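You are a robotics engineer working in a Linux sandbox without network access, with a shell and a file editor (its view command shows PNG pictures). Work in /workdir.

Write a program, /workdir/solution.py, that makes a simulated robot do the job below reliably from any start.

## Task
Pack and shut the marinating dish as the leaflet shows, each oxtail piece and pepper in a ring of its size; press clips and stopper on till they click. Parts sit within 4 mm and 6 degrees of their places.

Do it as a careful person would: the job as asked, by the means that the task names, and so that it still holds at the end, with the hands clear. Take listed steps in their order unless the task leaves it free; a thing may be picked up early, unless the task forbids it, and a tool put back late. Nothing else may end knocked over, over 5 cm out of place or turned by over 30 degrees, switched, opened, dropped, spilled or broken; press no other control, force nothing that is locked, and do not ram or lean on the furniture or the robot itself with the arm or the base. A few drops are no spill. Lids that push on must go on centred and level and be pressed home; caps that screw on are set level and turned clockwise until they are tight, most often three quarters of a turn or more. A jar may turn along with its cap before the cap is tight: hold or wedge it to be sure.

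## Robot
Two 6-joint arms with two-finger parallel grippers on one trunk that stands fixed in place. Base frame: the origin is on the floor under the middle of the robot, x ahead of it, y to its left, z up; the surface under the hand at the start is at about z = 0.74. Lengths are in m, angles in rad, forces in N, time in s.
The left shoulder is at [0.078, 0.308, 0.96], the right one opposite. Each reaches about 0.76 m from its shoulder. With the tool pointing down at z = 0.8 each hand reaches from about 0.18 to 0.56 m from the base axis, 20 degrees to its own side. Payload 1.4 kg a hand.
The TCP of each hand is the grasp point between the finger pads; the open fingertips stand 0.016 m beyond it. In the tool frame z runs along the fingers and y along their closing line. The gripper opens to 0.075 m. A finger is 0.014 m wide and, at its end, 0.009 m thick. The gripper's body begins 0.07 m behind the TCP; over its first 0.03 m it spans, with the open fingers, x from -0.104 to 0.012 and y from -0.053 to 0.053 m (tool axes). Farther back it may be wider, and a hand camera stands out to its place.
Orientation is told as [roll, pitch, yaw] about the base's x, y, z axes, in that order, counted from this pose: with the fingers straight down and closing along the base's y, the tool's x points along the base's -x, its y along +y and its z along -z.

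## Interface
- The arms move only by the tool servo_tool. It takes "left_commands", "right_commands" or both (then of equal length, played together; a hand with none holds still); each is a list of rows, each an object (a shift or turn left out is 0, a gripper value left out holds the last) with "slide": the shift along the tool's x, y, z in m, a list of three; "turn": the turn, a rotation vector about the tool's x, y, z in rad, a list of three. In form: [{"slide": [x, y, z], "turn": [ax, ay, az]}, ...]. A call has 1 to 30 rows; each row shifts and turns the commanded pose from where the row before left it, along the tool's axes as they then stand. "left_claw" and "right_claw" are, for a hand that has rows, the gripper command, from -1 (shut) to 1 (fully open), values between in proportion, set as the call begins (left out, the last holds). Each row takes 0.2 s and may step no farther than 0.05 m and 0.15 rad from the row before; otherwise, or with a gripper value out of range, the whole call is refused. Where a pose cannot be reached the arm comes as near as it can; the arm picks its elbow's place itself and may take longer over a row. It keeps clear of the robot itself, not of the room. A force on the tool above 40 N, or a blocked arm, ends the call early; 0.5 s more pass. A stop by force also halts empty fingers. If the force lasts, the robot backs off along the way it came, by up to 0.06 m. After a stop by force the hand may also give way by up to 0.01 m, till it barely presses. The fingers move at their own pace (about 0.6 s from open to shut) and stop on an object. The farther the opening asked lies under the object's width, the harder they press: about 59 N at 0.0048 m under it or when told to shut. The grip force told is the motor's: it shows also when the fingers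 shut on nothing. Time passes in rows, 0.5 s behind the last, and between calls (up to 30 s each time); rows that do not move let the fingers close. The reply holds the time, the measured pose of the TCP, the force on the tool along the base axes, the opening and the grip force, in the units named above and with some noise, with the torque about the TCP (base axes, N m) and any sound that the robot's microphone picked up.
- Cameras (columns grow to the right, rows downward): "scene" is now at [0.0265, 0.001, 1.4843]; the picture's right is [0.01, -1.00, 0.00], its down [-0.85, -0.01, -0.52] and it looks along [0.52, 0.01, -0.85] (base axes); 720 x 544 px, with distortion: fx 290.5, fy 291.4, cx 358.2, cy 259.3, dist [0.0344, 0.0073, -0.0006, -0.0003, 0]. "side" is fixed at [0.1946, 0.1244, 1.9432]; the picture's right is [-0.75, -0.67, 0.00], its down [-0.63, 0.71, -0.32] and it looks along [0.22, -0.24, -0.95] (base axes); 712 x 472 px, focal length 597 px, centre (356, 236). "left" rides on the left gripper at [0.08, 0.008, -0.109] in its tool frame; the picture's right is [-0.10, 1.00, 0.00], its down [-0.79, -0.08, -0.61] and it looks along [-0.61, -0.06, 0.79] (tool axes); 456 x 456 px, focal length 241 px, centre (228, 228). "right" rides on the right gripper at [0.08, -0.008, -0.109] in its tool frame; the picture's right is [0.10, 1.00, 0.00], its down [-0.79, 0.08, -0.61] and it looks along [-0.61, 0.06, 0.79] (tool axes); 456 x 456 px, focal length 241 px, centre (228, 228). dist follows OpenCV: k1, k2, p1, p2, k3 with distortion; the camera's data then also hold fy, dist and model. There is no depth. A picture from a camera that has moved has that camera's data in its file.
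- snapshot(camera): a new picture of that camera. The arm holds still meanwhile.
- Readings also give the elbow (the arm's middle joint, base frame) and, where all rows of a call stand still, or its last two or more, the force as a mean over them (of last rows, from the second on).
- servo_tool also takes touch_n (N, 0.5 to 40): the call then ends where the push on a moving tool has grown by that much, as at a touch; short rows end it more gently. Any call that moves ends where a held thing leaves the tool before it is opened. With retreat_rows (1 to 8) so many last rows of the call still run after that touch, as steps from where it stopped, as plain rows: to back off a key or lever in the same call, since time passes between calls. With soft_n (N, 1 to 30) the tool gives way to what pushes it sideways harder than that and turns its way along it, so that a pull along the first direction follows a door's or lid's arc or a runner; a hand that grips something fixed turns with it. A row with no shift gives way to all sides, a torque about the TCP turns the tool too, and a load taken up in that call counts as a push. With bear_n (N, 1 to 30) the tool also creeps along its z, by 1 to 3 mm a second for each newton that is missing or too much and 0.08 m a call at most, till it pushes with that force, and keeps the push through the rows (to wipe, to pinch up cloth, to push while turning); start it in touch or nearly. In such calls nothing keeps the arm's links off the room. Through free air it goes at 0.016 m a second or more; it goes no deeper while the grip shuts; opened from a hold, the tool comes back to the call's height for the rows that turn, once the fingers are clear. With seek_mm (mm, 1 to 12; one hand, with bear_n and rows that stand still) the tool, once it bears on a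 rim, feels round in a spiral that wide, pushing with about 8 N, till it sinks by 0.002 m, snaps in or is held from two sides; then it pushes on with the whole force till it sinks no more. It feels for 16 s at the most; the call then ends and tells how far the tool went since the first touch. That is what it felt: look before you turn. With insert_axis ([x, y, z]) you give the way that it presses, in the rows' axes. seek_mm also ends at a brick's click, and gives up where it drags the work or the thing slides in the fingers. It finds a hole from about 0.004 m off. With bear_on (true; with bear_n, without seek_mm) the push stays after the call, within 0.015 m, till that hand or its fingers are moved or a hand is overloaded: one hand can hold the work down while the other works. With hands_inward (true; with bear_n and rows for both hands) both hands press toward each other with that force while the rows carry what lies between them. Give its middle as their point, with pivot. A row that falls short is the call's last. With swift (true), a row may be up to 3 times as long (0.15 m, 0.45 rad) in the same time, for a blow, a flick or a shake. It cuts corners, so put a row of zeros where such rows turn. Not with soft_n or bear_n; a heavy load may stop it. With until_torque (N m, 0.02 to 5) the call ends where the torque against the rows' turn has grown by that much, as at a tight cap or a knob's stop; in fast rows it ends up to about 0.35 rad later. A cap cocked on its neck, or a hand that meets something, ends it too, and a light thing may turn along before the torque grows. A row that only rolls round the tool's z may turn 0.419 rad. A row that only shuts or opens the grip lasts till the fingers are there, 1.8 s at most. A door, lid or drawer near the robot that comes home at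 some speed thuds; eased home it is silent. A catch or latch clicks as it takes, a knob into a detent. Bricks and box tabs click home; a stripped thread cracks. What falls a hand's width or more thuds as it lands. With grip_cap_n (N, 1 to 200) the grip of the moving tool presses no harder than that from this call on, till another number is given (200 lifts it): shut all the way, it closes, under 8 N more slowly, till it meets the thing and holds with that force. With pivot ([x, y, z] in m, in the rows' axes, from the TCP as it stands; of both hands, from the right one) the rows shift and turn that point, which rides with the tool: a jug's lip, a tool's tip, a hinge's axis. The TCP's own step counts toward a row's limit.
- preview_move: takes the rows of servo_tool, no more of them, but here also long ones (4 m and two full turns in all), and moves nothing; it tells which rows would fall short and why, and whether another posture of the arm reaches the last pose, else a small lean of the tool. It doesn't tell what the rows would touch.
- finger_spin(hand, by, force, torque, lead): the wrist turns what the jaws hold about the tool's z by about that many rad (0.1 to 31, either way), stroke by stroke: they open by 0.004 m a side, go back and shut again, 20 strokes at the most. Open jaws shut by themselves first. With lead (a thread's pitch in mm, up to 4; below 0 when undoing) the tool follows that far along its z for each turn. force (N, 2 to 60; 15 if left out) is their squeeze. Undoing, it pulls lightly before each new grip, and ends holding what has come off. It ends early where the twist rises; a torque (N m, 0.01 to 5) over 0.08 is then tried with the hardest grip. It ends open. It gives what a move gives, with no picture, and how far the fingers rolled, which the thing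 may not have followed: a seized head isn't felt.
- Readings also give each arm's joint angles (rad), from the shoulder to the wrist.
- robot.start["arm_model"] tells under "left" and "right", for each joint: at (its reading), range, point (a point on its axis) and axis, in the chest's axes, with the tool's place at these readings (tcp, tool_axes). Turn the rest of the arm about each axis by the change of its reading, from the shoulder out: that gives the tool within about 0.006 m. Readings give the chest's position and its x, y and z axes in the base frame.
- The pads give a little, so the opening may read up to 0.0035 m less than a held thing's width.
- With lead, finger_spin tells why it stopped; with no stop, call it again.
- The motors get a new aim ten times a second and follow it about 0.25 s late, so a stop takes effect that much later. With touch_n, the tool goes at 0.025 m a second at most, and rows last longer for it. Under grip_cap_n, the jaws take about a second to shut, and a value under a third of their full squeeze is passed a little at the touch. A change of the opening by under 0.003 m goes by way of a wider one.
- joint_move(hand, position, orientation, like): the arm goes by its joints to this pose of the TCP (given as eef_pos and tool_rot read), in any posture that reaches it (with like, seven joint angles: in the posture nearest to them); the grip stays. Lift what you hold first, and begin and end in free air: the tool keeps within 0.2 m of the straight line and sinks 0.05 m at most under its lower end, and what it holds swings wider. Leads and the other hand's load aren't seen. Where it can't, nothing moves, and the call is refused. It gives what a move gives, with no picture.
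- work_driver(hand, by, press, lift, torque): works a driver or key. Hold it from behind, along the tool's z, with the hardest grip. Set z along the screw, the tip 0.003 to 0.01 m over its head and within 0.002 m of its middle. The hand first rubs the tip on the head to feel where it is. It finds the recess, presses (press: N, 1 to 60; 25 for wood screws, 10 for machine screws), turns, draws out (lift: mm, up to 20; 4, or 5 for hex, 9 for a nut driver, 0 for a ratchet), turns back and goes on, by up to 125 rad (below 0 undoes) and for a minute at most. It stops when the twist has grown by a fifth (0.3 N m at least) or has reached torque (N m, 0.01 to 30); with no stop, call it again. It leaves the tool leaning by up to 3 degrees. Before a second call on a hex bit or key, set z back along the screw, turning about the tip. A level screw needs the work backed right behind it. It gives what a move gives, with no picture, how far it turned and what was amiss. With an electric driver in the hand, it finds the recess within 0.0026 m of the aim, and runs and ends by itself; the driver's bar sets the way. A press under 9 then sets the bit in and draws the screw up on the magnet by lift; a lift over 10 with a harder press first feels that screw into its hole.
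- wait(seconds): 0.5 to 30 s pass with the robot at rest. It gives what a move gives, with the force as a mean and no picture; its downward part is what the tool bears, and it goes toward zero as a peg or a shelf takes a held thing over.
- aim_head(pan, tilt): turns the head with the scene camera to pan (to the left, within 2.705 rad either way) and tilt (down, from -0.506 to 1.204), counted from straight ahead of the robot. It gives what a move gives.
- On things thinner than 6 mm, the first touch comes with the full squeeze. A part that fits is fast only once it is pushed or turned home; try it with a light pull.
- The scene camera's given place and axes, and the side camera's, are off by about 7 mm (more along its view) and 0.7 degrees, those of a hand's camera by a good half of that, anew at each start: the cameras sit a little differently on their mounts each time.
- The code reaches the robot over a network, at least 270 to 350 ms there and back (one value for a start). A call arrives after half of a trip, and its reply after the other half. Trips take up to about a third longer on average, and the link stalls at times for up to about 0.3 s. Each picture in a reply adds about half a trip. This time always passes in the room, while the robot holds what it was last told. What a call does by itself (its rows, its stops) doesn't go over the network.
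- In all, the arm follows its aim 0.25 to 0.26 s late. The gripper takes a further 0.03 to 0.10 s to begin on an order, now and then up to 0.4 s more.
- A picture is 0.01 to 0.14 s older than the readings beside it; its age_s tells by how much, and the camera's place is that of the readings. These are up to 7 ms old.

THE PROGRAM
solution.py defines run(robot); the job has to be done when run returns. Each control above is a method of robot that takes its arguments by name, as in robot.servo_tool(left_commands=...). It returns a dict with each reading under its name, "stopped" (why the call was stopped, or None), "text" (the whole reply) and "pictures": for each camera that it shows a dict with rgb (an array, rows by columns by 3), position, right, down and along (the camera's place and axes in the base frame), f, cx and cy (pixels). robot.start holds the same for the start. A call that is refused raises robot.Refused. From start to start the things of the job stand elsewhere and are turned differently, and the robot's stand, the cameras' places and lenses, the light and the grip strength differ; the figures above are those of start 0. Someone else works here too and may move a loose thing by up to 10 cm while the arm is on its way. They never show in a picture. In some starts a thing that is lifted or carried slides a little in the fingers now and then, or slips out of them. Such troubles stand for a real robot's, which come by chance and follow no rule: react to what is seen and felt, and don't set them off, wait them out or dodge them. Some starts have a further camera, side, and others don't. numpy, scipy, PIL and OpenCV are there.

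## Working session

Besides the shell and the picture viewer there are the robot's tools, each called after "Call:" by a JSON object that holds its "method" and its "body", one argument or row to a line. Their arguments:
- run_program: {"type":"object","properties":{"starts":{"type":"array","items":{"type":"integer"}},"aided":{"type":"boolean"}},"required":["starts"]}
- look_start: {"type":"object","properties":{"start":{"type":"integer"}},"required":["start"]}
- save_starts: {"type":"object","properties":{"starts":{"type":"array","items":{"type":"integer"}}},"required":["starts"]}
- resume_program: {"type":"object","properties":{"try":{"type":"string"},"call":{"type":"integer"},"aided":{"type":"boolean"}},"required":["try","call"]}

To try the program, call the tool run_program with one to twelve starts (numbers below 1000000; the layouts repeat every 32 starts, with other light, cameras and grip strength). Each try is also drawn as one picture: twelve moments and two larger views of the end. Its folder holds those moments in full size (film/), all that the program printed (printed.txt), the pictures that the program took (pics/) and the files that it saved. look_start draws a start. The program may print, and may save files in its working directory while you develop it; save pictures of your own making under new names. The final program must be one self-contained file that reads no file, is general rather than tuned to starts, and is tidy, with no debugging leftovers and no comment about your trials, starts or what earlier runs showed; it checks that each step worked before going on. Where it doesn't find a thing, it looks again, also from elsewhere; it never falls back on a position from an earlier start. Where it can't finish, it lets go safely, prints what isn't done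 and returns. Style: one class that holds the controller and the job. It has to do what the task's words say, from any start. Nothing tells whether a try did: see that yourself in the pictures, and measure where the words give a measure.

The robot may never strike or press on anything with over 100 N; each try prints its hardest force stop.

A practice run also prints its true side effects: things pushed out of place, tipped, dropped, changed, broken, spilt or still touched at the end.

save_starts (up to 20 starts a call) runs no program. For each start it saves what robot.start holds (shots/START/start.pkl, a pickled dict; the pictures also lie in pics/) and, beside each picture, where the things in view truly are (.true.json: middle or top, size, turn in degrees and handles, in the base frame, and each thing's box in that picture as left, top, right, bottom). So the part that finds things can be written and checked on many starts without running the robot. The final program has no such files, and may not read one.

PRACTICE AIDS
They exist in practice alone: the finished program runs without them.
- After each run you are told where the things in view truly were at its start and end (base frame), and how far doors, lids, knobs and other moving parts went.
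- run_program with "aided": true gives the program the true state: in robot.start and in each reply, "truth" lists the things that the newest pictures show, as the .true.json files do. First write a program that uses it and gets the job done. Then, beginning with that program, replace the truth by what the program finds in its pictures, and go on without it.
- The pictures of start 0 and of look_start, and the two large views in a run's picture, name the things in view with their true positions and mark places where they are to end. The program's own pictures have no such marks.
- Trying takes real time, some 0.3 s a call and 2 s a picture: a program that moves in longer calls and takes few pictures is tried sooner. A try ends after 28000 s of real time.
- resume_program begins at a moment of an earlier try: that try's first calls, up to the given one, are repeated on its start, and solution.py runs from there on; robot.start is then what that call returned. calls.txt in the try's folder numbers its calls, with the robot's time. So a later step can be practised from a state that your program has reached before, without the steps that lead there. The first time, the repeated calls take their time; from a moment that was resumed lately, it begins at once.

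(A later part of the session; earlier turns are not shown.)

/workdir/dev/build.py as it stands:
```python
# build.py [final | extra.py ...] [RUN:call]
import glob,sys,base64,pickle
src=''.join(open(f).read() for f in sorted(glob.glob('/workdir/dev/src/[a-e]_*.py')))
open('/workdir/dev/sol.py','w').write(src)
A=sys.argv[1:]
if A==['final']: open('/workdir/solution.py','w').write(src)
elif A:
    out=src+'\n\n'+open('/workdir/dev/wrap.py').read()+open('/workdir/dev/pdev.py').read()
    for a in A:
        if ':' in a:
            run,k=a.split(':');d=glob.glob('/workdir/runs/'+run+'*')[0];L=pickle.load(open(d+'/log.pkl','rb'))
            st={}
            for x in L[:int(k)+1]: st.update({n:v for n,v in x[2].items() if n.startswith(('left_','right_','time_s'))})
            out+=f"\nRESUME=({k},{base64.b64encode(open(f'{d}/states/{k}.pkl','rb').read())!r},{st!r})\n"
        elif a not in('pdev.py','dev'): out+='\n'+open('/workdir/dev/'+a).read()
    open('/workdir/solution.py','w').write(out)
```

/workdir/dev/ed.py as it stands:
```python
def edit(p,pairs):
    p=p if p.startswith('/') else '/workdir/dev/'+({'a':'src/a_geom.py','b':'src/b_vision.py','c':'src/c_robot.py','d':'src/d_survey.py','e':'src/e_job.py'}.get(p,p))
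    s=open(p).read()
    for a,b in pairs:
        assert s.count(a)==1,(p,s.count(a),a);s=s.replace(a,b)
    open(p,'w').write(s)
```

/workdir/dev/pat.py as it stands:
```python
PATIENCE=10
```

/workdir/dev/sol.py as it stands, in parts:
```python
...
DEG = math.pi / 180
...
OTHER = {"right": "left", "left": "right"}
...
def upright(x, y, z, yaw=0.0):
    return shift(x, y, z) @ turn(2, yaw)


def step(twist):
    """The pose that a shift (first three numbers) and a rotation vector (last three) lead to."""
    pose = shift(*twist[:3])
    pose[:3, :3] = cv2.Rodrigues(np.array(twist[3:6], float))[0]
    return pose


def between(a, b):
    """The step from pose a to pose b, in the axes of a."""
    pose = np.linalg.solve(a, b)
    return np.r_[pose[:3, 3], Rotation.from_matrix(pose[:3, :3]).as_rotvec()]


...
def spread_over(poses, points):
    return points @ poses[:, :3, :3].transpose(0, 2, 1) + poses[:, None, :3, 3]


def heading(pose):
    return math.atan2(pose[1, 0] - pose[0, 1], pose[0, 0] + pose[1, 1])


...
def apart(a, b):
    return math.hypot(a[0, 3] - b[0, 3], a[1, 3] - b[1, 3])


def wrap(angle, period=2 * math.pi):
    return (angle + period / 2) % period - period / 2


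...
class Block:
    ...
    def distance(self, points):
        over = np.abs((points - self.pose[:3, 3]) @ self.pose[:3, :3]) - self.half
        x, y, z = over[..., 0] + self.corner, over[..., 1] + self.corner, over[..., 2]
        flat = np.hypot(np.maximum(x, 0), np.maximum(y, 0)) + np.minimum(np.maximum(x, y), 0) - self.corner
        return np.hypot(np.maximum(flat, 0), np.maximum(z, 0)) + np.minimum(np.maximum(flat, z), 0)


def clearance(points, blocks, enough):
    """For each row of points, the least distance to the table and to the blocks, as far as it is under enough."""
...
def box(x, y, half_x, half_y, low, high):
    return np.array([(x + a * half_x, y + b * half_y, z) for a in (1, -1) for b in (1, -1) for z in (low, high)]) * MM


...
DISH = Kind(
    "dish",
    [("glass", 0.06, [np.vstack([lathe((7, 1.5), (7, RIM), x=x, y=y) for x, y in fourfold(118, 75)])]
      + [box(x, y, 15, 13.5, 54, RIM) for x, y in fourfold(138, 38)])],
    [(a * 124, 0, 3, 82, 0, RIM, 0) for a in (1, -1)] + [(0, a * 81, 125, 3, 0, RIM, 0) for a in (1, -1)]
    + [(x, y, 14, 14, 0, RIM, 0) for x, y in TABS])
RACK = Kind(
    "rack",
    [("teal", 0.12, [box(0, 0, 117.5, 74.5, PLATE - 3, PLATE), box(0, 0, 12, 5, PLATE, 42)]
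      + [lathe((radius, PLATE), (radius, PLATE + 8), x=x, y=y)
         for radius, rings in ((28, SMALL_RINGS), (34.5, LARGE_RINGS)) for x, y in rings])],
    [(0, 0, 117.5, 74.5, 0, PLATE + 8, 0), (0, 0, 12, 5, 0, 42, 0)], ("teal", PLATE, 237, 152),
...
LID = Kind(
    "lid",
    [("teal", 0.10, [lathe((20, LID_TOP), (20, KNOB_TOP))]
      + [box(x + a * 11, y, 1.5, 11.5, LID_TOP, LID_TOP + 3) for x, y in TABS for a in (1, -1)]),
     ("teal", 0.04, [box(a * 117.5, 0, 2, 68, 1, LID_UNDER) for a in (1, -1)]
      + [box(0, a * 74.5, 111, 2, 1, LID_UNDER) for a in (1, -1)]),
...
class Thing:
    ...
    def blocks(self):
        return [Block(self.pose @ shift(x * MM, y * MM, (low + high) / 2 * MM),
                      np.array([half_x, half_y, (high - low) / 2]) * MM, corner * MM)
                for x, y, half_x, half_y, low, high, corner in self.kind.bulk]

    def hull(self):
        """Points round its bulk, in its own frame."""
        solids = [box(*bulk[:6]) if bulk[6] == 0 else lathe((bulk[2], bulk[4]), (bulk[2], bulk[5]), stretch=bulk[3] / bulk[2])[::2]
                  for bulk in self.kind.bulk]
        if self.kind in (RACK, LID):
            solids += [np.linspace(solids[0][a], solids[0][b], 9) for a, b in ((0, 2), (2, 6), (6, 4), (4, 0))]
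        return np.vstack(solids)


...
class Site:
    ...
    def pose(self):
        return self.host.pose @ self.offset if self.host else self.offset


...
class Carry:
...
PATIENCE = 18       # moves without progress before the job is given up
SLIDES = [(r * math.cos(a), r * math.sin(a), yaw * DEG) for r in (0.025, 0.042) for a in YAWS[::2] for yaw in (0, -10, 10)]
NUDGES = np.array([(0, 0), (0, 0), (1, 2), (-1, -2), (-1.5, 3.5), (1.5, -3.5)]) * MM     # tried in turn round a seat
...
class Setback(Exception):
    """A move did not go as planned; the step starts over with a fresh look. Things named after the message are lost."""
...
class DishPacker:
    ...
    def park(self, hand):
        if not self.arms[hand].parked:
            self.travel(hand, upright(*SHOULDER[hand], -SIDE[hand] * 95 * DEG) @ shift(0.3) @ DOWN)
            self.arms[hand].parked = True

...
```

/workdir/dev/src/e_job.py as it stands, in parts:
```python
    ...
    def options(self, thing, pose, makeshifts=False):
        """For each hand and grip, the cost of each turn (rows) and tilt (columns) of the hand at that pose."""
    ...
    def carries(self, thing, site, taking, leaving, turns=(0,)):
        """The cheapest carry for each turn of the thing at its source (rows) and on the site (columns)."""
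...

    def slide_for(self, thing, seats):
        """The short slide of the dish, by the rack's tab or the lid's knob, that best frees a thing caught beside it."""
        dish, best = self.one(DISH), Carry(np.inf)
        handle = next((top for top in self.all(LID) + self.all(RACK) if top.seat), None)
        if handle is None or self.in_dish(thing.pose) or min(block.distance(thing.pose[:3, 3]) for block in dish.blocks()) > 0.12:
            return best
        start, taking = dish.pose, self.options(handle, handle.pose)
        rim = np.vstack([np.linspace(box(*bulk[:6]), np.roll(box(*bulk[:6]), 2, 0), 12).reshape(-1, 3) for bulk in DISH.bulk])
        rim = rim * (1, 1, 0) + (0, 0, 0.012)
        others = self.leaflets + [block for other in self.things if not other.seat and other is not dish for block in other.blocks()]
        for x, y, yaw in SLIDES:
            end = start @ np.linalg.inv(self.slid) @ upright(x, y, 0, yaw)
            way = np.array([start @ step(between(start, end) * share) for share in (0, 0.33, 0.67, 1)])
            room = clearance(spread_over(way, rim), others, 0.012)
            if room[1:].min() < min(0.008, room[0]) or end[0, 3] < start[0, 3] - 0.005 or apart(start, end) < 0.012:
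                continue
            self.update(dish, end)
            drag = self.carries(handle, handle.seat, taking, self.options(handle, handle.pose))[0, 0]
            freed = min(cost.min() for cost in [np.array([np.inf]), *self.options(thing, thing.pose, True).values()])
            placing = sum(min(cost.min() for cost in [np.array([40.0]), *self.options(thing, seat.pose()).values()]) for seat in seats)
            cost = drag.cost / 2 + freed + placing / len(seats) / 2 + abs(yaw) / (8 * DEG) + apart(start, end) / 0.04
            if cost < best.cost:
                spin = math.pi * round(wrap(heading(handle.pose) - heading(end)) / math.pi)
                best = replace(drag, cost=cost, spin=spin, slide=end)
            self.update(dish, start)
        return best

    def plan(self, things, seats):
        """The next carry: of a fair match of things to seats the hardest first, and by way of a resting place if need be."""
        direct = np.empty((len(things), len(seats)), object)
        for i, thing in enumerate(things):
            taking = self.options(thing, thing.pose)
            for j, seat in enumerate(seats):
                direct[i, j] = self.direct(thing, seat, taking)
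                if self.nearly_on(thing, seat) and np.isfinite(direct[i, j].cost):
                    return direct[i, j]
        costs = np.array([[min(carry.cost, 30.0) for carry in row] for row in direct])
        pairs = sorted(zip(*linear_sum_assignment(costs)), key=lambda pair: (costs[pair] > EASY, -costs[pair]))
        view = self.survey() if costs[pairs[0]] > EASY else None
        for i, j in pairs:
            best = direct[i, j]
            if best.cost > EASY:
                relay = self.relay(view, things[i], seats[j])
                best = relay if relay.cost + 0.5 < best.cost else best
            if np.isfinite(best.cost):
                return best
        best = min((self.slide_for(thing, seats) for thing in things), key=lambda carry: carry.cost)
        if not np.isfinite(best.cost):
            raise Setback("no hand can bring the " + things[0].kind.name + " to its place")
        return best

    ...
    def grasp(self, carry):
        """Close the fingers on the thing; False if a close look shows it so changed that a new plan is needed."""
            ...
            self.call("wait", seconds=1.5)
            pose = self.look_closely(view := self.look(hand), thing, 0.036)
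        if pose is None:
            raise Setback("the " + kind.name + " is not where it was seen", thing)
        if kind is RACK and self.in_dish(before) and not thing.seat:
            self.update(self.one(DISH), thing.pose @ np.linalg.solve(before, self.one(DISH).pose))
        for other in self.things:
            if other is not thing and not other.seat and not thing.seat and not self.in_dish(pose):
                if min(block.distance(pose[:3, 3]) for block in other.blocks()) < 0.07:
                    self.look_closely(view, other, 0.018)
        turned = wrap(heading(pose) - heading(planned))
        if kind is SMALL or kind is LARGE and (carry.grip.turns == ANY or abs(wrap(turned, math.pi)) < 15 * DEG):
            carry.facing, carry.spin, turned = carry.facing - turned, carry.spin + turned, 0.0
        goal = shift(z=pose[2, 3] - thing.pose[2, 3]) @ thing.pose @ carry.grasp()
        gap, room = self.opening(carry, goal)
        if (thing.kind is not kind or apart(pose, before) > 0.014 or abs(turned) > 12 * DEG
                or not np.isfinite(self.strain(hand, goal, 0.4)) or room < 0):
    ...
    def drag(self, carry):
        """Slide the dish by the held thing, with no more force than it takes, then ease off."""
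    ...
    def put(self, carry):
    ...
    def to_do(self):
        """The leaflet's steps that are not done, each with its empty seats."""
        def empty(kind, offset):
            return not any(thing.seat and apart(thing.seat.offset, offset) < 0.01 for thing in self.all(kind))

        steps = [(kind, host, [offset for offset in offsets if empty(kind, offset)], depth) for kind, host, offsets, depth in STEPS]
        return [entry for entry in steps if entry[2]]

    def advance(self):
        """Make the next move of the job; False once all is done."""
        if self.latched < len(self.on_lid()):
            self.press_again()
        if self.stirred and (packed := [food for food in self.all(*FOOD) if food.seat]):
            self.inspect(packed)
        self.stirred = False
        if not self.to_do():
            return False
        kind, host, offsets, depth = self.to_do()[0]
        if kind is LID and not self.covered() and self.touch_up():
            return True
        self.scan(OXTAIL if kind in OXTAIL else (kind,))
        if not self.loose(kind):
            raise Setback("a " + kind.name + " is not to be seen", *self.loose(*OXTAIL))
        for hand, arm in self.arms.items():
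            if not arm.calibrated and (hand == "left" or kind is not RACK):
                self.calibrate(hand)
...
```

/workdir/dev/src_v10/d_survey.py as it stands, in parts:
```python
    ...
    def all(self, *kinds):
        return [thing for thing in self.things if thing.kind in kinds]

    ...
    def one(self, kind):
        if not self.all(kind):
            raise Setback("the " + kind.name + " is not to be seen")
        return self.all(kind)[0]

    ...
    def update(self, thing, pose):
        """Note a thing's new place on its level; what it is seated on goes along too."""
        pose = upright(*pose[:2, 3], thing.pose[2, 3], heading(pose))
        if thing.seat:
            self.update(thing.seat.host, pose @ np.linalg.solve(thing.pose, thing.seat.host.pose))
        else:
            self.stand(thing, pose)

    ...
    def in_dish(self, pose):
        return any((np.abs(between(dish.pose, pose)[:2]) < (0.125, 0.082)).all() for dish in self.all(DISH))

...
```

```bash
cd /workdir/dev; cp -r src src_v11; python - <<'E'
from ed import edit
s=open('src/e_job.py').read()
a=s.index("    def slide_for(");b=s.index("    def plan(")
new='''    def dragging(self, handle, end):
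        """The carry that slides the dish to this pose by the rack's tab or the lid's knob."""
        dish, taking = self.one(DISH), self.options(handle, handle.pose)
        start, spin = dish.pose, math.pi * round(wrap(heading(handle.pose) - heading(dish.pose)) / math.pi)
        self.update(dish, end)
        leaving = self.options(handle, handle.pose)
        self.update(dish, start)
        return replace(self.carries(handle, handle.seat, taking, leaving)[0, 0], spin=spin, slide=end)

    def slide_for(self, thing, seats):
        """The slide of the dish that best frees a thing which is caught beside it."""
        def least(tables, default):
            return min([default] + [cost.min() for cost in tables.values()])

        dish, best = self.one(DISH), Carry(np.inf)
        handle = next((top for top in self.all(LID) + self.all(RACK) if top.seat), None)
        if handle is None or self.in_dish(thing.pose) or dish.distance(thing.pose) > 0.12:
            return best
        rim = np.vstack([np.linspace(box(*bulk[:6]), np.roll(box(*bulk[:6]), 2, 0), 12) for bulk in DISH.bulk])
        rim = rim.reshape(-1, 3) * (1, 1, 0) + (0, 0, 0.012)
        loose = [other for other in self.things if not other.seat and other is not dish]
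        start, obstacles = dish.pose, self.leaflets + [block for other in loose for block in other.blocks()]
        for x, y, yaw in SLIDES:
            end = start @ np.linalg.inv(self.slid) @ upright(x, y, 0, yaw)
            way = np.array([start @ step(between(start, end) * share) for share in np.linspace(0, 1, 5)])
            room = clearance(spread_over(way, rim), obstacles, 0.012)
            if room[1:].min() < min(0.008, room[0]) or end[0, 3] < start[0, 3] - 0.005 or apart(start, end) < 0.012:
                continue
            self.update(dish, end)
            cost = least(self.options(thing, thing.pose, True), np.inf) + abs(yaw) / (8 * DEG) + apart(start, end) / 0.025
            if cost < best.cost:
                cost += np.mean([least(self.options(thing, seat.pose()), 40.0) for seat in seats]) / 2
            self.update(dish, start)
            if cost < best.cost and cost + (drag := self.dragging(handle, end)).cost / 2 < best.cost:
                best = replace(drag, cost=cost + drag.cost / 2)
        return best

'''
open('src/e_job.py','w').write(s[:a]+new+s[b:])
edit('e',[("if min(block.distance(pose[:3, 3]) for block in other.blocks()) < 0.07:","if other.distance(pose) < 0.07:"),
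("""        if not self.to_do():
            return False
""","""        if not self.to_do():
            return self.slide_back()
"""),
("""    def advance(self):""",'''    def slide_back(self):
        """Return a dish that had to be slid far to where it stood; False if there is no need."""
        if apart(self.slid, np.eye(4)) < 0.04:
            return False
        carry = self.dragging(self.one(LID), self.one(DISH).pose @ np.linalg.inv(self.slid))
        if not np.isfinite(carry.cost):
            raise Setback("no hand can slide the dish back")
        self.park(OTHER[carry.hand])
        if self.grasp(carry):
            self.put(carry)
        return True

    def advance(self):''')])
edit('c',[("for r in (0.025, 0.042) for a","for r in (0.025, 0.042, 0.075) for a"),
("""    def hull(self):""",'''    def distance(self, pose):
        return min(block.distance(pose[:3, 3]) for block in self.blocks())

    def hull(self):''')])
E
python build.py >/dev/null; PYTHONPATH=.:$PYTHONPATH timeout 550 python feas2.py 12; grep -n "block.distance" src/*.py | cut -c1-150;  cat src/d_survey.py
```

```text
12 |r2/16 |r2/0 r2/0 |r4/8 l>3/0 r3/8 |r5/0 l5/0 r4/0 r3/-8 |r0/0 |r4/-8 r2/0 r2/0 SLIDE r 12 [  0. -75.] 0.0 r>*29,-12:18/-8 r2/0 |r2/0 31s
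src/a_geom.py:170:            least[near] = np.minimum(least[near], block.distance(cloud[near]))
src/c_robot.py:19:        return min(block.distance(pose[:3, 3]) for block in self.blocks())
    # ------------------------------------------------------------ knowing where things are

    def all(self, *kinds):
        return [thing for thing in self.things if thing.kind in kinds]

    def loose(self, *kinds):
        return [thing for thing in self.all(*kinds) if not thing.seat]

    def one(self, kind):
        if not self.all(kind):
            raise Setback("the " + kind.name + " is not to be seen")
        return self.all(kind)[0]

    def stand(self, thing, pose):
        """Note a thing's new pose; what is seated on it goes along."""
        for other in self.things:
            if other.seat and other.seat.host is thing:
                self.stand(other, pose @ np.linalg.solve(thing.pose, other.pose))
        thing.pose = upright(*pose[:3, 3], heading(pose))

    def update(self, thing, pose):
        """Note a thing's new place on its level; what it is seated on goes along too."""
        pose = upright(*pose[:2, 3], thing.pose[2, 3], heading(pose))
        if thing.seat:
            self.update(thing.seat.host, pose @ np.linalg.solve(thing.pose, thing.seat.host.pose))
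        else:
            self.stand(thing, pose)

    def grounds(self, kind):
        """What a thing of this kind may stand on, highest first: (pose, half length, half width)."""
        out = [(lid.pose @ shift(z=LID_TOP * MM), 0.125, 0.082) for lid in self.all(LID) if kind not in (LID, RACK, TRAY)]
        for dish in self.all(DISH):
            if kind in (LID, RACK):
                out.append((dish.pose @ shift(z=(RIM - 4) * MM), 0.125, 0.082))
            elif kind is not TRAY:
                out.append((dish.pose @ shift(z=(FLOOR + PLATE) * MM), 0.121, 0.078))
        return out + [(tray.pose @ shift(z=0.004), 0.115, 0.072) for tray in self.all(TRAY) if kind is not TRAY]

    def spot(self, view, kinds):
        """The things of these kinds that the picture shows, best first; those that are known stay as they are."""
        kind, height = kinds[-1], kinds[-1].patch[1] * MM
        dish = self.all(DISH)
        found = []
        for unlike, size, pose in patches(kind, view, TABLE):
            if kinds == OXTAIL:
                unlike = min(unlike, max(0.3, unlike - 0.35))
            pixel = view.pixels(pose[:3, 3] + (0, 0, height))
            if unlike > 0.6 or not -0.8 < pose[1, 3] < 0.58:
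                continue
            same = [thing for thing in self.all(*kinds)
                    if np.linalg.norm((view.on_level(pixel, thing.pose[2, 3] + height) - thing.pose[:3, 3])[:2]) < 0.024]
            for ground, half_x, half_y in self.grounds(kind):
                point = view.on_level(pixel, ground[2, 3] + height) - (0, 0, height)
                if (np.abs(apply(np.linalg.inv(ground), point)[:2]) < (half_x, half_y)).all():
                    pose = upright(*point, heading(pose))
                    if kind is RACK and self.in_dish(pose) and abs(math.sin(heading(pose) - heading(ground))) < 0.15:
                        pose = dish[0].pose @ shift(z=FLOOR * MM)
                    break
            far = max(0.0, apart(pose, dish[0].pose) - 0.45) if dish else 0.0
            found.append((0.0, same[0]) if same else (unlike + 3 * far, Thing(kind, pose, size)))
        return [thing for _, thing in sorted(found, key=lambda entry: entry[0]) if not thing.seat]

    def restock(self, view, kinds, everywhere=True):
        """Bring the list of loose things of these kinds up to date; the head's picture shows nearly all of the table."""
        wanted = sum(COUNT[kind] for kind in kinds) - len(self.all(*kinds)) + len(self.loose(*kinds))
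        if wanted:
            old, seen = self.loose(*kinds), self.spot(view, kinds)
            moved = [thing for thing in seen if everywhere and any(apart(thing.pose, known.pose) < 0.2 for known in old)]
            kept = list(dict.fromkeys(moved + old + seen))[:wanted]
            self.things = [thing for thing in self.things if thing not in old] + kept
            for thing in kept:
                if thing not in old and thing.kind in (LID, TRAY):
                    turns = np.arange(0, 180, 3) if thing.kind is LID else np.arange(-9, 10, 3)
                    guess = search(thing.kind, view, thing.pose, 0.009, turns * DEG, 0.003)
                    thing.pose = fit(thing.kind, view, guess, [0.01, 0.01, 1e-4, 1e-4, 1e-4, 0.1], (3, 2)).pose
            self.rank_oxtail()

    def rank_oxtail(self):
        """Of the pieces whose size no hand has seen from close by, the smallest are taken for the small ones."""
        small = COUNT[SMALL] - sum(not thing.size for thing in self.all(SMALL))
        for rank, thing in enumerate(sorted((t for t in self.all(*OXTAIL) if t.size), key=lambda t: t.size)):
            thing.kind = SMALL if rank < small else LARGE

    def find_dish(self, view):
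        clear = view.hidden.copy()
        for thing in self.loose(LID, TRAY):
            if thing.pose[2, 3] < TABLE + 0.03:
                view.hide(apply(thing.pose, thing.hull()))
        known = self.all(DISH)
        if known:
            guess = search(DISH, view, known[0].pose, 0.16, np.arange(-40, 41, 5) * DEG, 0.008)
        else:
            guess = search(DISH, view, upright(0.42, -0.1, TABLE), 0.32, np.arange(0, 180, 7.5) * DEG, 0.012)
        guess = search(DISH, view, guess, 0.012, np.arange(-6, 7, 2) * DEG, 0.002)
        sight = fit(DISH, view, guess, [0.01, 0.01, 1e-4, 1e-4, 1e-4, 0.1], (3, 2))
        view.hidden = clear
        if sight.support < 0.5:
            return
        if not known:
            self.things.append(Thing(DISH, sight.pose))
        elif apart(sight.pose, known[0].pose) > 0.014 or abs(wrap(heading(sight.pose) - heading(known[0].pose))) > 4 * DEG:
            self.update(known[0], sight.pose)

    def hide_leaflets(self, view):
        for block in self.leaflets:
            face = apply(block.pose, [(-0.05, y, z) for y in (-0.215, 0.215) for z in (-0.15, 0.15)])
            if view.local(face)[:, 2].min() > 0.02:
                view.hide(face)

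    def survey(self):
        """Park both arms and see with the head's camera where everything is."""
        for hand in SIDE:
            self.park(hand)
        picture = self.call("snapshot", camera="scene")["pictures"]["scene"]
        view = View(picture, camera_of(picture))
        self.leaflets = self.leaflets or [Block(shift(*foot) @ turn(1, 31 * DEG) @ shift(0.05, 0, 0.15), np.array([0.05, 0.21, 0.15]))
                                          for foot in leaflet_feet(view)]
        self.hide_leaflets(view)
        first = not self.all(DISH)
        if not first:
            self.find_dish(view)
        for kind in (TRAY, RACK, LID):
            self.restock(view, (kind,))
        if first:
            self.find_dish(view)
        for kinds in ((PEPPER,), OXTAIL, (CLIP,), (STOPPER,)):
            self.restock(view, kinds)
        if self.things:
            span = np.vstack([apply(thing.pose, thing.hull()) for thing in self.things])[:, 1]
            self.flanks = [Block(shift(0.6, y, TABLE), np.array([0.42, 0.3, 0.11]))
                           for y in (max(span.max(), 0.3) + 0.42, min(span.min(), -0.5) - 0.42)]
        return view

    def scan(self, kinds):
        """Go over the table with the hands' cameras till all things of these kinds are found."""
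        def missing():
            return len(self.all(*kinds)) < sum(COUNT[kind] for kind in kinds)

        if missing():
            self.survey()
        for x, y in ((x, y) for x in (0.19, 0.4, 0.6) for y in (-0.28, -0.08, -0.48, 0.12, 0.32)):
            hand = "right" if y < 0 else "left"
            if missing() and self.arms[hand].calibrated:
                self.park(OTHER[hand])
                try:
                    view = self.go_and_look(hand, box(x / MM, y / MM, 60, 110, TABLE / MM, TABLE / MM))
                except Setback:
                    continue
                self.hide_leaflets(view)
                self.restock(view, kinds, everywhere=False)

    def in_dish(self, pose):
        return any((np.abs(between(dish.pose, pose)[:2]) < (0.125, 0.082)).all() for dish in self.all(DISH))

    def on_rim(self, thing):
        return thing.kind is RACK and self.in_dish(thing.pose) and thing.pose[2, 3] > TABLE + 0.04

    def covered(self):
        return any(self.in_dish(lid.pose) or any(arm.holds is lid for arm in self.arms.values()) for lid in self.all(LID))

    def seen_by_food(self, thing):
        return thing.kind is DISH and self.covered() and any(food.seat for food in self.all(*FOOD))

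    def guise(self, thing, alone=False):
        """How the thing looks now: behind glass the rack is known by its rings, and parts that are joined are seen as one."""
        parts = [(thing, thing.kind.layers)]
        for rack in self.all(RACK):
            if rack.seat and thing.kind in (RACK, DISH) and not alone:
                parts = [(rack, [RING_WALLS]), (self.one(DISH), DISH.layers)]
            elif thing is rack and self.in_dish(rack.pose) and not self.on_rim(rack):
                parts = [(rack, [RING_WALLS])]
        if self.seen_by_food(thing):
            parts = [(thing, DISH.layers)] + [(food, [(colour, 0.2 * least, solids) for colour, least, solids in food.kind.layers])
                                              for food in self.all(*FOOD) if food.seat]
        if thing.kind is LID and thing.seat:
            parts += [(part, part.kind.layers) for part in self.all(DISH) + self.all(CLIP) if part.seat or part.kind is DISH]
        layers, holes = {}, None
        for part, shown in parts:
            place = np.linalg.solve(thing.pose, part.pose)
            for colour, least, solids in shown:
                layers.setdefault((colour, least if colour != "glass" else 0.05), []).extend(apply(place, s) for s in solids)
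            holes = holes if part.kind.holes is None else apply(place, part.kind.holes)
        return replace(thing.kind, layers=[(*key, solids) for key, solids in layers.items()], holes=holes)

    def unobstructed(self, view, thing):
        """The picture without the pixels where other things are in front of this one."""
        view = copy.copy(view)
        view.hidden = view.hidden.copy()
        for arm in self.arms.values():
            if arm.holds not in (None, thing) and arm.holds.kind is not LID:
                view.hide(apply(view.tool @ arm.in_hand, arm.holds.hull()))
        for rack in self.all(RACK) if thing.kind is DISH else ():
            if self.on_rim(rack) and not any(arm.holds is rack for arm in self.arms.values()):
                view.hide(apply(rack.pose, rack.hull() * 1.12))
        for food in self.all(*FOOD) if thing.kind in (RACK, DISH) and not self.seen_by_food(thing) else ():
            if food.seat:
                view.hide(apply(food.pose, food.hull()))
        return view

    def locate(self, view, thing, span=0.024, free=False):
        """The thing's pose in a hand's picture, or None if it is not within about that span of where it should be."""
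        kind, looks, view = thing.kind, self.guise(thing), self.unobstructed(view, thing)
        if kind in FLAT:
            spread = [0.01, 0.01, 0.012, 0.1, 0.1, 0.1] if free else [0.01, 0.01, 0.002, 0.01, 0.01, span * 4]
        else:
            spread = [0.01, 0.01, 0.001, 0.005, 0.005, 0.3 if kind.swing else 1e-4]
        yaws = np.linspace(-1, 1, 7 if kind.swing else 1) * kind.swing * (min(span / 0.024, 1) if kind in FLAT else 1)
        guesses = [search(looks, view, thing.pose, span, YAWS if kind in OXTAIL else yaws, min(0.003, span / 3))]
        if kind in OXTAIL:
            guesses = [search(looks, view, guesses[0] @ turn(2, yaw), 0.008, yaws[1::2], 0.002) for yaw in YAWS[::2]]
        reaches = (3, 2, 2) if span < 0.005 else (6, 5, 3, 2, 2) if kind in FLAT else (5, 3, 2)
        sights = [fit(looks, view, guess, spread, reaches) for guess in guesses]
        sight = max(sights, key=lambda s: s.contrast + 0.02 * (not thing.size) * math.cos(heading(s.pose) - heading(thing.pose)))
        if kind in (RACK, DISH) and self.one(RACK).seat and not self.covered():     # the rack has some play in the dish
            looks, level = self.guise(thing, alone=True), upright(*sight.pose[:2, 3], thing.pose[2, 3], heading(sight.pose))
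            start = search(looks, view, level, 0.006, np.arange(-1, 2) * DEG, 0.0015)
            alone = fit(looks, view, level, [0.01, 0.01, 0.0015, 0.005, 0.005, 0.05], (4, 3, 2, 2), start)
            sight = alone if alone.is_clear(kind, spread) else sight
        return sight.pose if sight.is_clear(kind, spread) else None

    def look_closely(self, view, thing, span=0.024):
        """Bring a loose thing's pose up to date from a hand's picture, and tell the size of oxtail by its curry."""
        for _, size, pose in patches(LARGE, view, thing.pose[2, 3]) if thing.size and thing.kind in OXTAIL else ():
            whole = view.shows(view.pixels(apply(pose, lathe((size / 2 / MM + 5, 32))))).all()
            if thing.size and whole and size > 0.025 and apart(pose, thing.pose) < 0.028:
                small = size < 0.0395 and len(self.all(SMALL)) - len(self.loose(SMALL)) < COUNT[SMALL]
                thing.kind, thing.pose, thing.size = SMALL if small else LARGE, pose, 0.0
                self.rank_oxtail()
        pose = self.locate(view, thing, span)
        if pose is not None:
            self.update(thing, pose)
        return pose
```

```bash
cd /workdir/dev; python build.py pat.py; python -c "import ast;ast.parse(open('/workdir/solution.py').read())"
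```

```text
(no output)
```

Call:
{"method": "run_program", "body": {
  "starts": [140,128,102,131,101,150],
  "aided": true
}}

```text
start 140: the program ran to its end; ended at 1464 s after 568 calls; force stops 0; side effects: none; picture: runs/040_start140/film.png
truly, at the start (base frame, m): marinating dish middle [0.305, -0.25, 0.77], turned -90.0 degrees; marinating rack middle [0.449, 0.05, 0.761], turned -90.0 degrees; large curried oxtail piece middle [0.304, 0.125, 0.761], turned -70.0 degrees; large curried oxtail piece middle [0.304, 0.05, 0.761], turned -3.0 degrees; large curried oxtail piece middle [0.233, -0.004, 0.761], turned 13.0 degrees; large curried oxtail piece middle [0.471, 0.231, 0.757], turned -88.0 degrees; small curried oxtail piece middle [0.347, 0.23, 0.757], turned -172.0 degrees; small curried oxtail piece middle [0.304, -0.026, 0.761], turned -3.0 degrees; scotch bonnet pepper middle [0.43, -0.224, 0.756], turned 152.0 degrees; scotch bonnet pepper middle [0.498, -0.125, 0.756], turned 99.0 degrees; marinating lid middle [0.332, -0.623, 0.757], turned 84.0 degrees; lid clip middle [0.172, -0.147, 0.751], turned 162.0 degrees; lid clip middle [0.471, -0.446, 0.751], turned 121.0 degrees; lid clip middle [0.435, -0.282, 0.751], turned -78.0 degrees; lid clip middle [0.245, -0.432, 0.751], turned -112.0 degrees; vent stopper middle [0.45, -0.175, 0.752], turned -170.0 degrees
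truly, at the end (base frame, m): marinating dish middle [0.337, -0.31, 0.77], turned -88.0 degrees; marinating rack middle [0.338, -0.309, 0.767], turned -88.0 degrees; large curried oxtail piece middle [0.299, -0.385, 0.77], turned 139.0 degrees; large curried oxtail piece middle [0.375, -0.382, 0.77], turned 17.0 degrees; large curried oxtail piece middle [0.296, -0.232, 0.77], turned -39.0 degrees; large curried oxtail piece middle [0.372, -0.23, 0.77], turned 24.0 degrees; small curried oxtail piece middle [0.294, -0.309, 0.77], turned 79.0 degrees; small curried oxtail piece middle [0.381, -0.308, 0.77], turned 43.0 degrees; scotch bonnet pepper middle [0.337, -0.271, 0.769], turned -151.0 degrees; scotch bonnet pepper middle [0.339, -0.345, 0.769], turned -63.0 degrees; marinating lid middle [0.338, -0.311, 0.81], turned 92.0 degrees; lid clip middle [0.172, -0.147, 0.751], turned 162.0 degrees; lid clip middle [0.371, -0.17, 0.799], turned -88.0 degrees; lid clip middle [0.295, -0.172, 0.799], turned 92.0 degrees; lid clip middle [0.38, -0.448, 0.799], turned -88.0 degrees; vent stopper middle [0.45, -0.175, 0.752], turned -170.0 degrees
Setback: the right hand met something on its way down
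Setback: no hand can bring the clip to its place
Setback: no hand can bring the clip to its place
Setback: no hand can bring the clip to its place
Setback: no hand can bring the clip to its place
Setback: no hand can bring the clip to its place
Setback: no hand can bring the clip to its place
Setback: no hand can bring the clip to its place
Setback: no hand can bring the clip to its place
Setback: no hand can bring the clip to its place
Not done: 1 x clip, 1 x stopper

start 128: the program ran to its end; ended at 2179 s after 858 calls; force stops 0; side effects: none; picture: runs/040_start128/film.png
truly, at the start (base frame, m): marinating dish middle [0.455, -0.2, 0.77], turned -90.0 degrees; marinating rack middle [0.595, 0.096, 0.761], turned -89.0 degrees; large curried oxtail piece middle [0.376, 0.154, 0.761], turned -94.0 degrees; large curried oxtail piece middle [0.451, 0.09, 0.761], turned -4.0 degrees; large curried oxtail piece middle [0.383, 0.016, 0.761], turned 63.0 degrees; large curried oxtail piece middle [0.55, 0.271, 0.757], turned -155.0 degrees; small curried oxtail piece middle [0.452, 0.267, 0.757], turned 131.0 degrees; small curried oxtail piece middle [0.451, 0.015, 0.761], turned -4.0 degrees; scotch bonnet pepper middle [0.59, -0.207, 0.756], turned 70.0 degrees; scotch bonnet pepper middle [0.339, -0.146, 0.756], turned -174.0 degrees; marinating lid middle [0.499, -0.497, 0.757], turned 14.0 degrees; lid clip middle [0.65, -0.311, 0.751], turned -35.0 degrees; lid clip middle [0.348, -0.234, 0.751], turned -4.0 degrees; lid clip middle [0.637, -0.065, 0.751], turned -76.0 degrees; lid clip middle [0.575, -0.306, 0.751], turned -75.0 degrees; vent stopper middle [0.609, -0.128, 0.752], turned 82.0 degrees
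truly, at the end (base frame, m): marinating dish middle [0.457, -0.2, 0.77], turned -90.0 degrees; marinating rack middle [0.455, -0.2, 0.767], turned -90.0 degrees; large curried oxtail piece middle [0.416, -0.275, 0.77], turned 118.0 degrees; large curried oxtail piece middle [0.493, -0.276, 0.77], turned 172.0 degrees; large curried oxtail piece middle [0.418, -0.125, 0.77], turned -123.0 degrees; large curried oxtail piece middle [0.493, -0.124, 0.77], turned 32.0 degrees; small curried oxtail piece middle [0.411, -0.201, 0.77], turned 107.0 degrees; small curried oxtail piece middle [0.5, -0.201, 0.77], turned 48.0 degrees; scotch bonnet pepper middle [0.456, -0.163, 0.769], turned 126.0 degrees; scotch bonnet pepper middle [0.455, -0.237, 0.769], turned 128.0 degrees; marinating lid middle [0.456, -0.2, 0.81], turned -90.0 degrees; lid clip middle [0.496, -0.061, 0.799], turned 90.0 degrees; lid clip middle [0.494, -0.339, 0.799], turned -90.0 degrees; lid clip middle [0.42, -0.06, 0.799], turned -90.0 degrees; lid clip middle [0.418, -0.338, 0.799], turned -90.0 degrees; vent stopper middle [0.456, -0.2, 0.828], turned -65.0 degrees
The dish is packed and shut.

start 102: the program ran to its end; ended at 1661 s after 656 calls; force stops 0; side effects: none; picture: runs/040_start102/film.png
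truly, at the start (base frame, m): marinating dish middle [0.355, -0.25, 0.77], turned -90.0 degrees; marinating rack middle [0.497, 0.153, 0.761], turned 92.0 degrees; large curried oxtail piece middle [0.362, 0.137, 0.761], turned 27.0 degrees; large curried oxtail piece middle [0.256, 0.194, 0.757], turned 107.0 degrees; large curried oxtail piece middle [0.286, -0.025, 0.761], turned 64.0 degrees; large curried oxtail piece middle [0.475, -0.028, 0.757], turned -128.0 degrees; small curried oxtail piece middle [0.282, 0.051, 0.761], turned -70.0 degrees; small curried oxtail piece middle [0.354, -0.026, 0.761], turned -3.0 degrees; scotch bonnet pepper middle [0.561, -0.039, 0.756], turned 34.0 degrees; scotch bonnet pepper middle [0.512, -0.099, 0.756], turned 124.0 degrees; marinating lid middle [0.404, -0.621, 0.757], turned 50.0 degrees; lid clip middle [0.496, -0.199, 0.751], turned 0.0 degrees; lid clip middle [0.228, -0.164, 0.751], turned 50.0 degrees; lid clip middle [0.561, -0.406, 0.751], turned -166.0 degrees; lid clip middle [0.251, -0.273, 0.751], turned 3.0 degrees; vent stopper middle [0.556, -0.228, 0.752], turned -165.0 degrees
truly, at the end (base frame, m): marinating dish middle [0.375, -0.25, 0.77], turned -90.0 degrees; marinating rack middle [0.376, -0.249, 0.767], turned 90.0 degrees; large curried oxtail piece middle [0.337, -0.327, 0.77], turned 120.0 degrees; large curried oxtail piece middle [0.337, -0.173, 0.77], turned 51.0 degrees; large curried oxtail piece middle [0.413, -0.175, 0.77], turned 34.0 degrees; large curried oxtail piece middle [0.413, -0.325, 0.77], turned 9.0 degrees; small curried oxtail piece middle [0.421, -0.249, 0.77], turned -63.0 degrees; small curried oxtail piece middle [0.332, -0.25, 0.77], turned 44.0 degrees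; scotch bonnet pepper middle [0.376, -0.211, 0.769], turned 40.0 degrees; scotch bonnet pepper middle [0.377, -0.283, 0.769], turned -74.0 degrees; marinating lid middle [0.375, -0.25, 0.81], turned -90.0 degrees; lid clip middle [0.413, -0.111, 0.799], turned 90.0 degrees; lid clip middle [0.337, -0.111, 0.799], turned 90.0 degrees; lid clip middle [0.337, -0.389, 0.799], turned 90.0 degrees; lid clip middle [0.413, -0.389, 0.799], turned -90.0 degrees; vent stopper middle [0.375, -0.25, 0.828], turned 6.0 degrees
The dish is packed and shut.

start 131: the program ran to its end; ended at 2335 s after 881 calls; force stops 0; side effects: none; picture: runs/040_start131/film.png
truly, at the start (base frame, m): marinating dish middle [0.455, -0.1, 0.77], turned -90.0 degrees; marinating rack middle [0.682, 0.298, 0.761], turned 128.0 degrees; large curried oxtail piece middle [0.365, 0.4, 0.757], turned -164.0 degrees; large curried oxtail piece middle [0.494, 0.402, 0.757], turned -21.0 degrees; large curried oxtail piece middle [0.442, 0.191, 0.761], turned -59.0 degrees; large curried oxtail piece middle [0.441, 0.269, 0.761], turned 80.0 degrees; small curried oxtail piece middle [0.33, -0.013, 0.757], turned 75.0 degrees; small curried oxtail piece middle [0.466, 0.117, 0.761], turned -1.0 degrees; scotch bonnet pepper middle [0.593, -0.16, 0.756], turned 77.0 degrees; scotch bonnet pepper middle [0.372, -0.307, 0.756], turned -16.0 degrees; marinating lid middle [0.51, -0.481, 0.757], turned 168.0 degrees; lid clip middle [0.577, -0.084, 0.751], turned -165.0 degrees; lid clip middle [0.663, -0.319, 0.751], turned -61.0 degrees; lid clip middle [0.647, -0.18, 0.751], turned 132.0 degrees; lid clip middle [0.636, -0.236, 0.751], turned 42.0 degrees; vent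 stopper middle [0.584, -0.009, 0.752], turned -2.0 degrees
truly, at the end (base frame, m): marinating dish middle [0.456, -0.105, 0.77], turned -91.0 degrees; marinating rack middle [0.455, -0.106, 0.767], turned -91.0 degrees; large curried oxtail piece middle [0.417, -0.028, 0.77], turned 76.0 degrees; large curried oxtail piece middle [0.494, -0.032, 0.77], turned -57.0 degrees; large curried oxtail piece middle [0.493, -0.184, 0.77], turned -131.0 degrees; large curried oxtail piece middle [0.415, -0.183, 0.77], turned -35.0 degrees; small curried oxtail piece middle [0.499, -0.107, 0.77], turned -76.0 degrees; small curried oxtail piece middle [0.41, -0.104, 0.77], turned 132.0 degrees; scotch bonnet pepper middle [0.455, -0.071, 0.769], turned -165.0 degrees; scotch bonnet pepper middle [0.454, -0.142, 0.769], turned -11.0 degrees; marinating lid middle [0.456, -0.105, 0.81], turned -91.0 degrees; lid clip middle [0.415, -0.244, 0.799], turned -91.0 degrees; lid clip middle [0.421, 0.034, 0.799], turned -91.0 degrees; lid clip middle [0.491, -0.245, 0.799], turned 89.0 degrees; lid clip middle [0.497, 0.033, 0.799], turned 88.0 degrees; vent stopper middle [0.584, -0.009, 0.752], turned -2.0 degrees
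Setback: the left hand was stopped on its way
Setback: the fingers have not got the rack
Setback: the stopper is not where it was seen
Setback: the stopper is not where it was seen
Setback: the stopper is not where it was seen
Setback: the stopper is not where it was seen
Setback: the stopper is not where it was seen
Setback: the stopper is not where it was seen
Setback: the stopper is not where it was seen
Setback: the stopper is not where it was seen
Setback: the stopper is not where it was seen
Setback: the stopper is not where it was seen
Not done: 1 x stopper

start 101: the program ran to its end; ended at 1647 s after 648 calls; force stops 0; side effects: none; picture: runs/040_start101/film.png
truly, at the start (base frame, m): marinating dish middle [0.355, -0.1, 0.77], turned -90.0 degrees; marinating rack middle [0.503, 0.197, 0.761], turned -93.0 degrees; large curried oxtail piece middle [0.353, 0.275, 0.761], turned -70.0 degrees; large curried oxtail piece middle [0.276, 0.175, 0.761], turned -38.0 degrees; large curried oxtail piece middle [0.383, 0.366, 0.757], turned 171.0 degrees; large curried oxtail piece middle [0.286, 0.275, 0.761], turned 131.0 degrees; small curried oxtail piece middle [0.494, -0.081, 0.757], turned 49.0 degrees; small curried oxtail piece middle [0.354, 0.124, 0.761], turned -3.0 degrees; scotch bonnet pepper middle [0.505, 0.041, 0.756], turned -99.0 degrees; scotch bonnet pepper middle [0.228, -0.044, 0.756], turned -82.0 degrees; marinating lid middle [0.384, -0.439, 0.757], turned 35.0 degrees; lid clip middle [0.229, -0.192, 0.751], turned 42.0 degrees; lid clip middle [0.492, -0.239, 0.751], turned 48.0 degrees; lid clip middle [0.507, -0.163, 0.751], turned -37.0 degrees; lid clip middle [0.486, -0.006, 0.751], turned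 92.0 degrees; vent stopper middle [0.567, -0.074, 0.752], turned -46.0 degrees
truly, at the end (base frame, m): marinating dish middle [0.355, -0.101, 0.77], turned -90.0 degrees; marinating rack middle [0.355, -0.101, 0.767], turned -91.0 degrees; large curried oxtail piece middle [0.316, -0.024, 0.77], turned -130.0 degrees; large curried oxtail piece middle [0.391, -0.18, 0.77], turned 107.0 degrees; large curried oxtail piece middle [0.315, -0.176, 0.77], turned 150.0 degrees; large curried oxtail piece middle [0.393, -0.025, 0.77], turned 138.0 degrees; small curried oxtail piece middle [0.399, -0.101, 0.77], turned 68.0 degrees; small curried oxtail piece middle [0.31, -0.101, 0.77], turned 32.0 degrees; scotch bonnet pepper middle [0.357, -0.064, 0.769], turned -138.0 degrees; scotch bonnet pepper middle [0.356, -0.137, 0.769], turned 144.0 degrees; marinating lid middle [0.355, -0.101, 0.81], turned 90.0 degrees; lid clip middle [0.317, -0.24, 0.799], turned -92.0 degrees; lid clip middle [0.394, 0.038, 0.799], turned 89.0 degrees; lid clip middle [0.393, -0.24, 0.799], turned -91.0 degrees; lid clip middle [0.318, 0.038, 0.799], turned 89.0 degrees; vent stopper middle [0.355, -0.101, 0.828], turned 153.0 degrees
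Setback: the fingers have not got the clip
Setback: the fingers have not got the clip
The dish is packed and shut.

start 150: the program ran to its end; ended at 1595 s after 581 calls; force stops 0; side effects: none; picture: runs/040_start150/film.png
truly, at the start (base frame, m): marinating dish middle [0.455, -0.2, 0.77], turned -90.0 degrees; marinating rack middle [0.671, 0.19, 0.761], turned 116.0 degrees; large curried oxtail piece middle [0.454, 0.162, 0.761], turned -71.0 degrees; large curried oxtail piece middle [0.453, 0.086, 0.761], turned -4.0 degrees; large curried oxtail piece middle [0.427, 0.004, 0.761], turned -81.0 degrees; large curried oxtail piece middle [0.438, 0.279, 0.757], turned 161.0 degrees; small curried oxtail piece middle [0.382, 0.09, 0.761], turned -71.0 degrees; small curried oxtail piece middle [0.332, -0.155, 0.757], turned -176.0 degrees; scotch bonnet pepper middle [0.621, -0.063, 0.756], turned -177.0 degrees; scotch bonnet pepper middle [0.608, -0.176, 0.756], turned -3.0 degrees; marinating lid middle [0.515, -0.52, 0.757], turned -4.0 degrees; lid clip middle [0.661, -0.311, 0.751], turned -107.0 degrees; lid clip middle [0.586, -0.327, 0.751], turned 34.0 degrees; lid clip middle [0.614, -0.254, 0.751], turned -173.0 degrees; lid clip middle [0.421, -0.403, 0.751], turned -86.0 degrees; vent stopper middle [0.479, -0.385, 0.752], turned 106.0 degrees
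truly, at the end (base frame, m): marinating dish middle [0.455, -0.2, 0.77], turned -90.0 degrees; marinating rack middle [0.457, -0.199, 0.767], turned 90.0 degrees; large curried oxtail piece middle [0.495, -0.124, 0.77], turned -171.0 degrees; large curried oxtail piece middle [0.417, -0.122, 0.77], turned -127.0 degrees; large curried oxtail piece middle [0.418, -0.276, 0.77], turned 160.0 degrees; large curried oxtail piece middle [0.494, -0.277, 0.77], turned -167.0 degrees; small curried oxtail piece middle [0.414, -0.199, 0.77], turned -72.0 degrees; small curried oxtail piece middle [0.5, -0.2, 0.77], turned -108.0 degrees; scotch bonnet pepper middle [0.459, -0.235, 0.769], turned 103.0 degrees; scotch bonnet pepper middle [0.458, -0.164, 0.769], turned 105.0 degrees; marinating lid middle [0.514, -0.52, 0.757], turned -6.0 degrees; lid clip middle [0.661, -0.311, 0.751], turned -107.0 degrees; lid clip middle [0.586, -0.327, 0.751], turned 34.0 degrees; lid clip middle [0.614, -0.254, 0.751], turned -173.0 degrees; lid clip middle [0.421, -0.403, 0.751], turned -86.0 degrees; vent stopper middle [0.479, -0.385, 0.752], turned 106.0 degrees
Setback: the right hand was stopped on its way
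Setback: the lid is not where it was seen
Setback: the lid is not where it was seen
Setback: the lid is not where it was seen
Setback: the lid is not where it was seen
Setback: the lid is not where it was seen
Setback: the lid is not where it was seen
Not done: 1 x lid, 4 x clip, 1 x stopper
```

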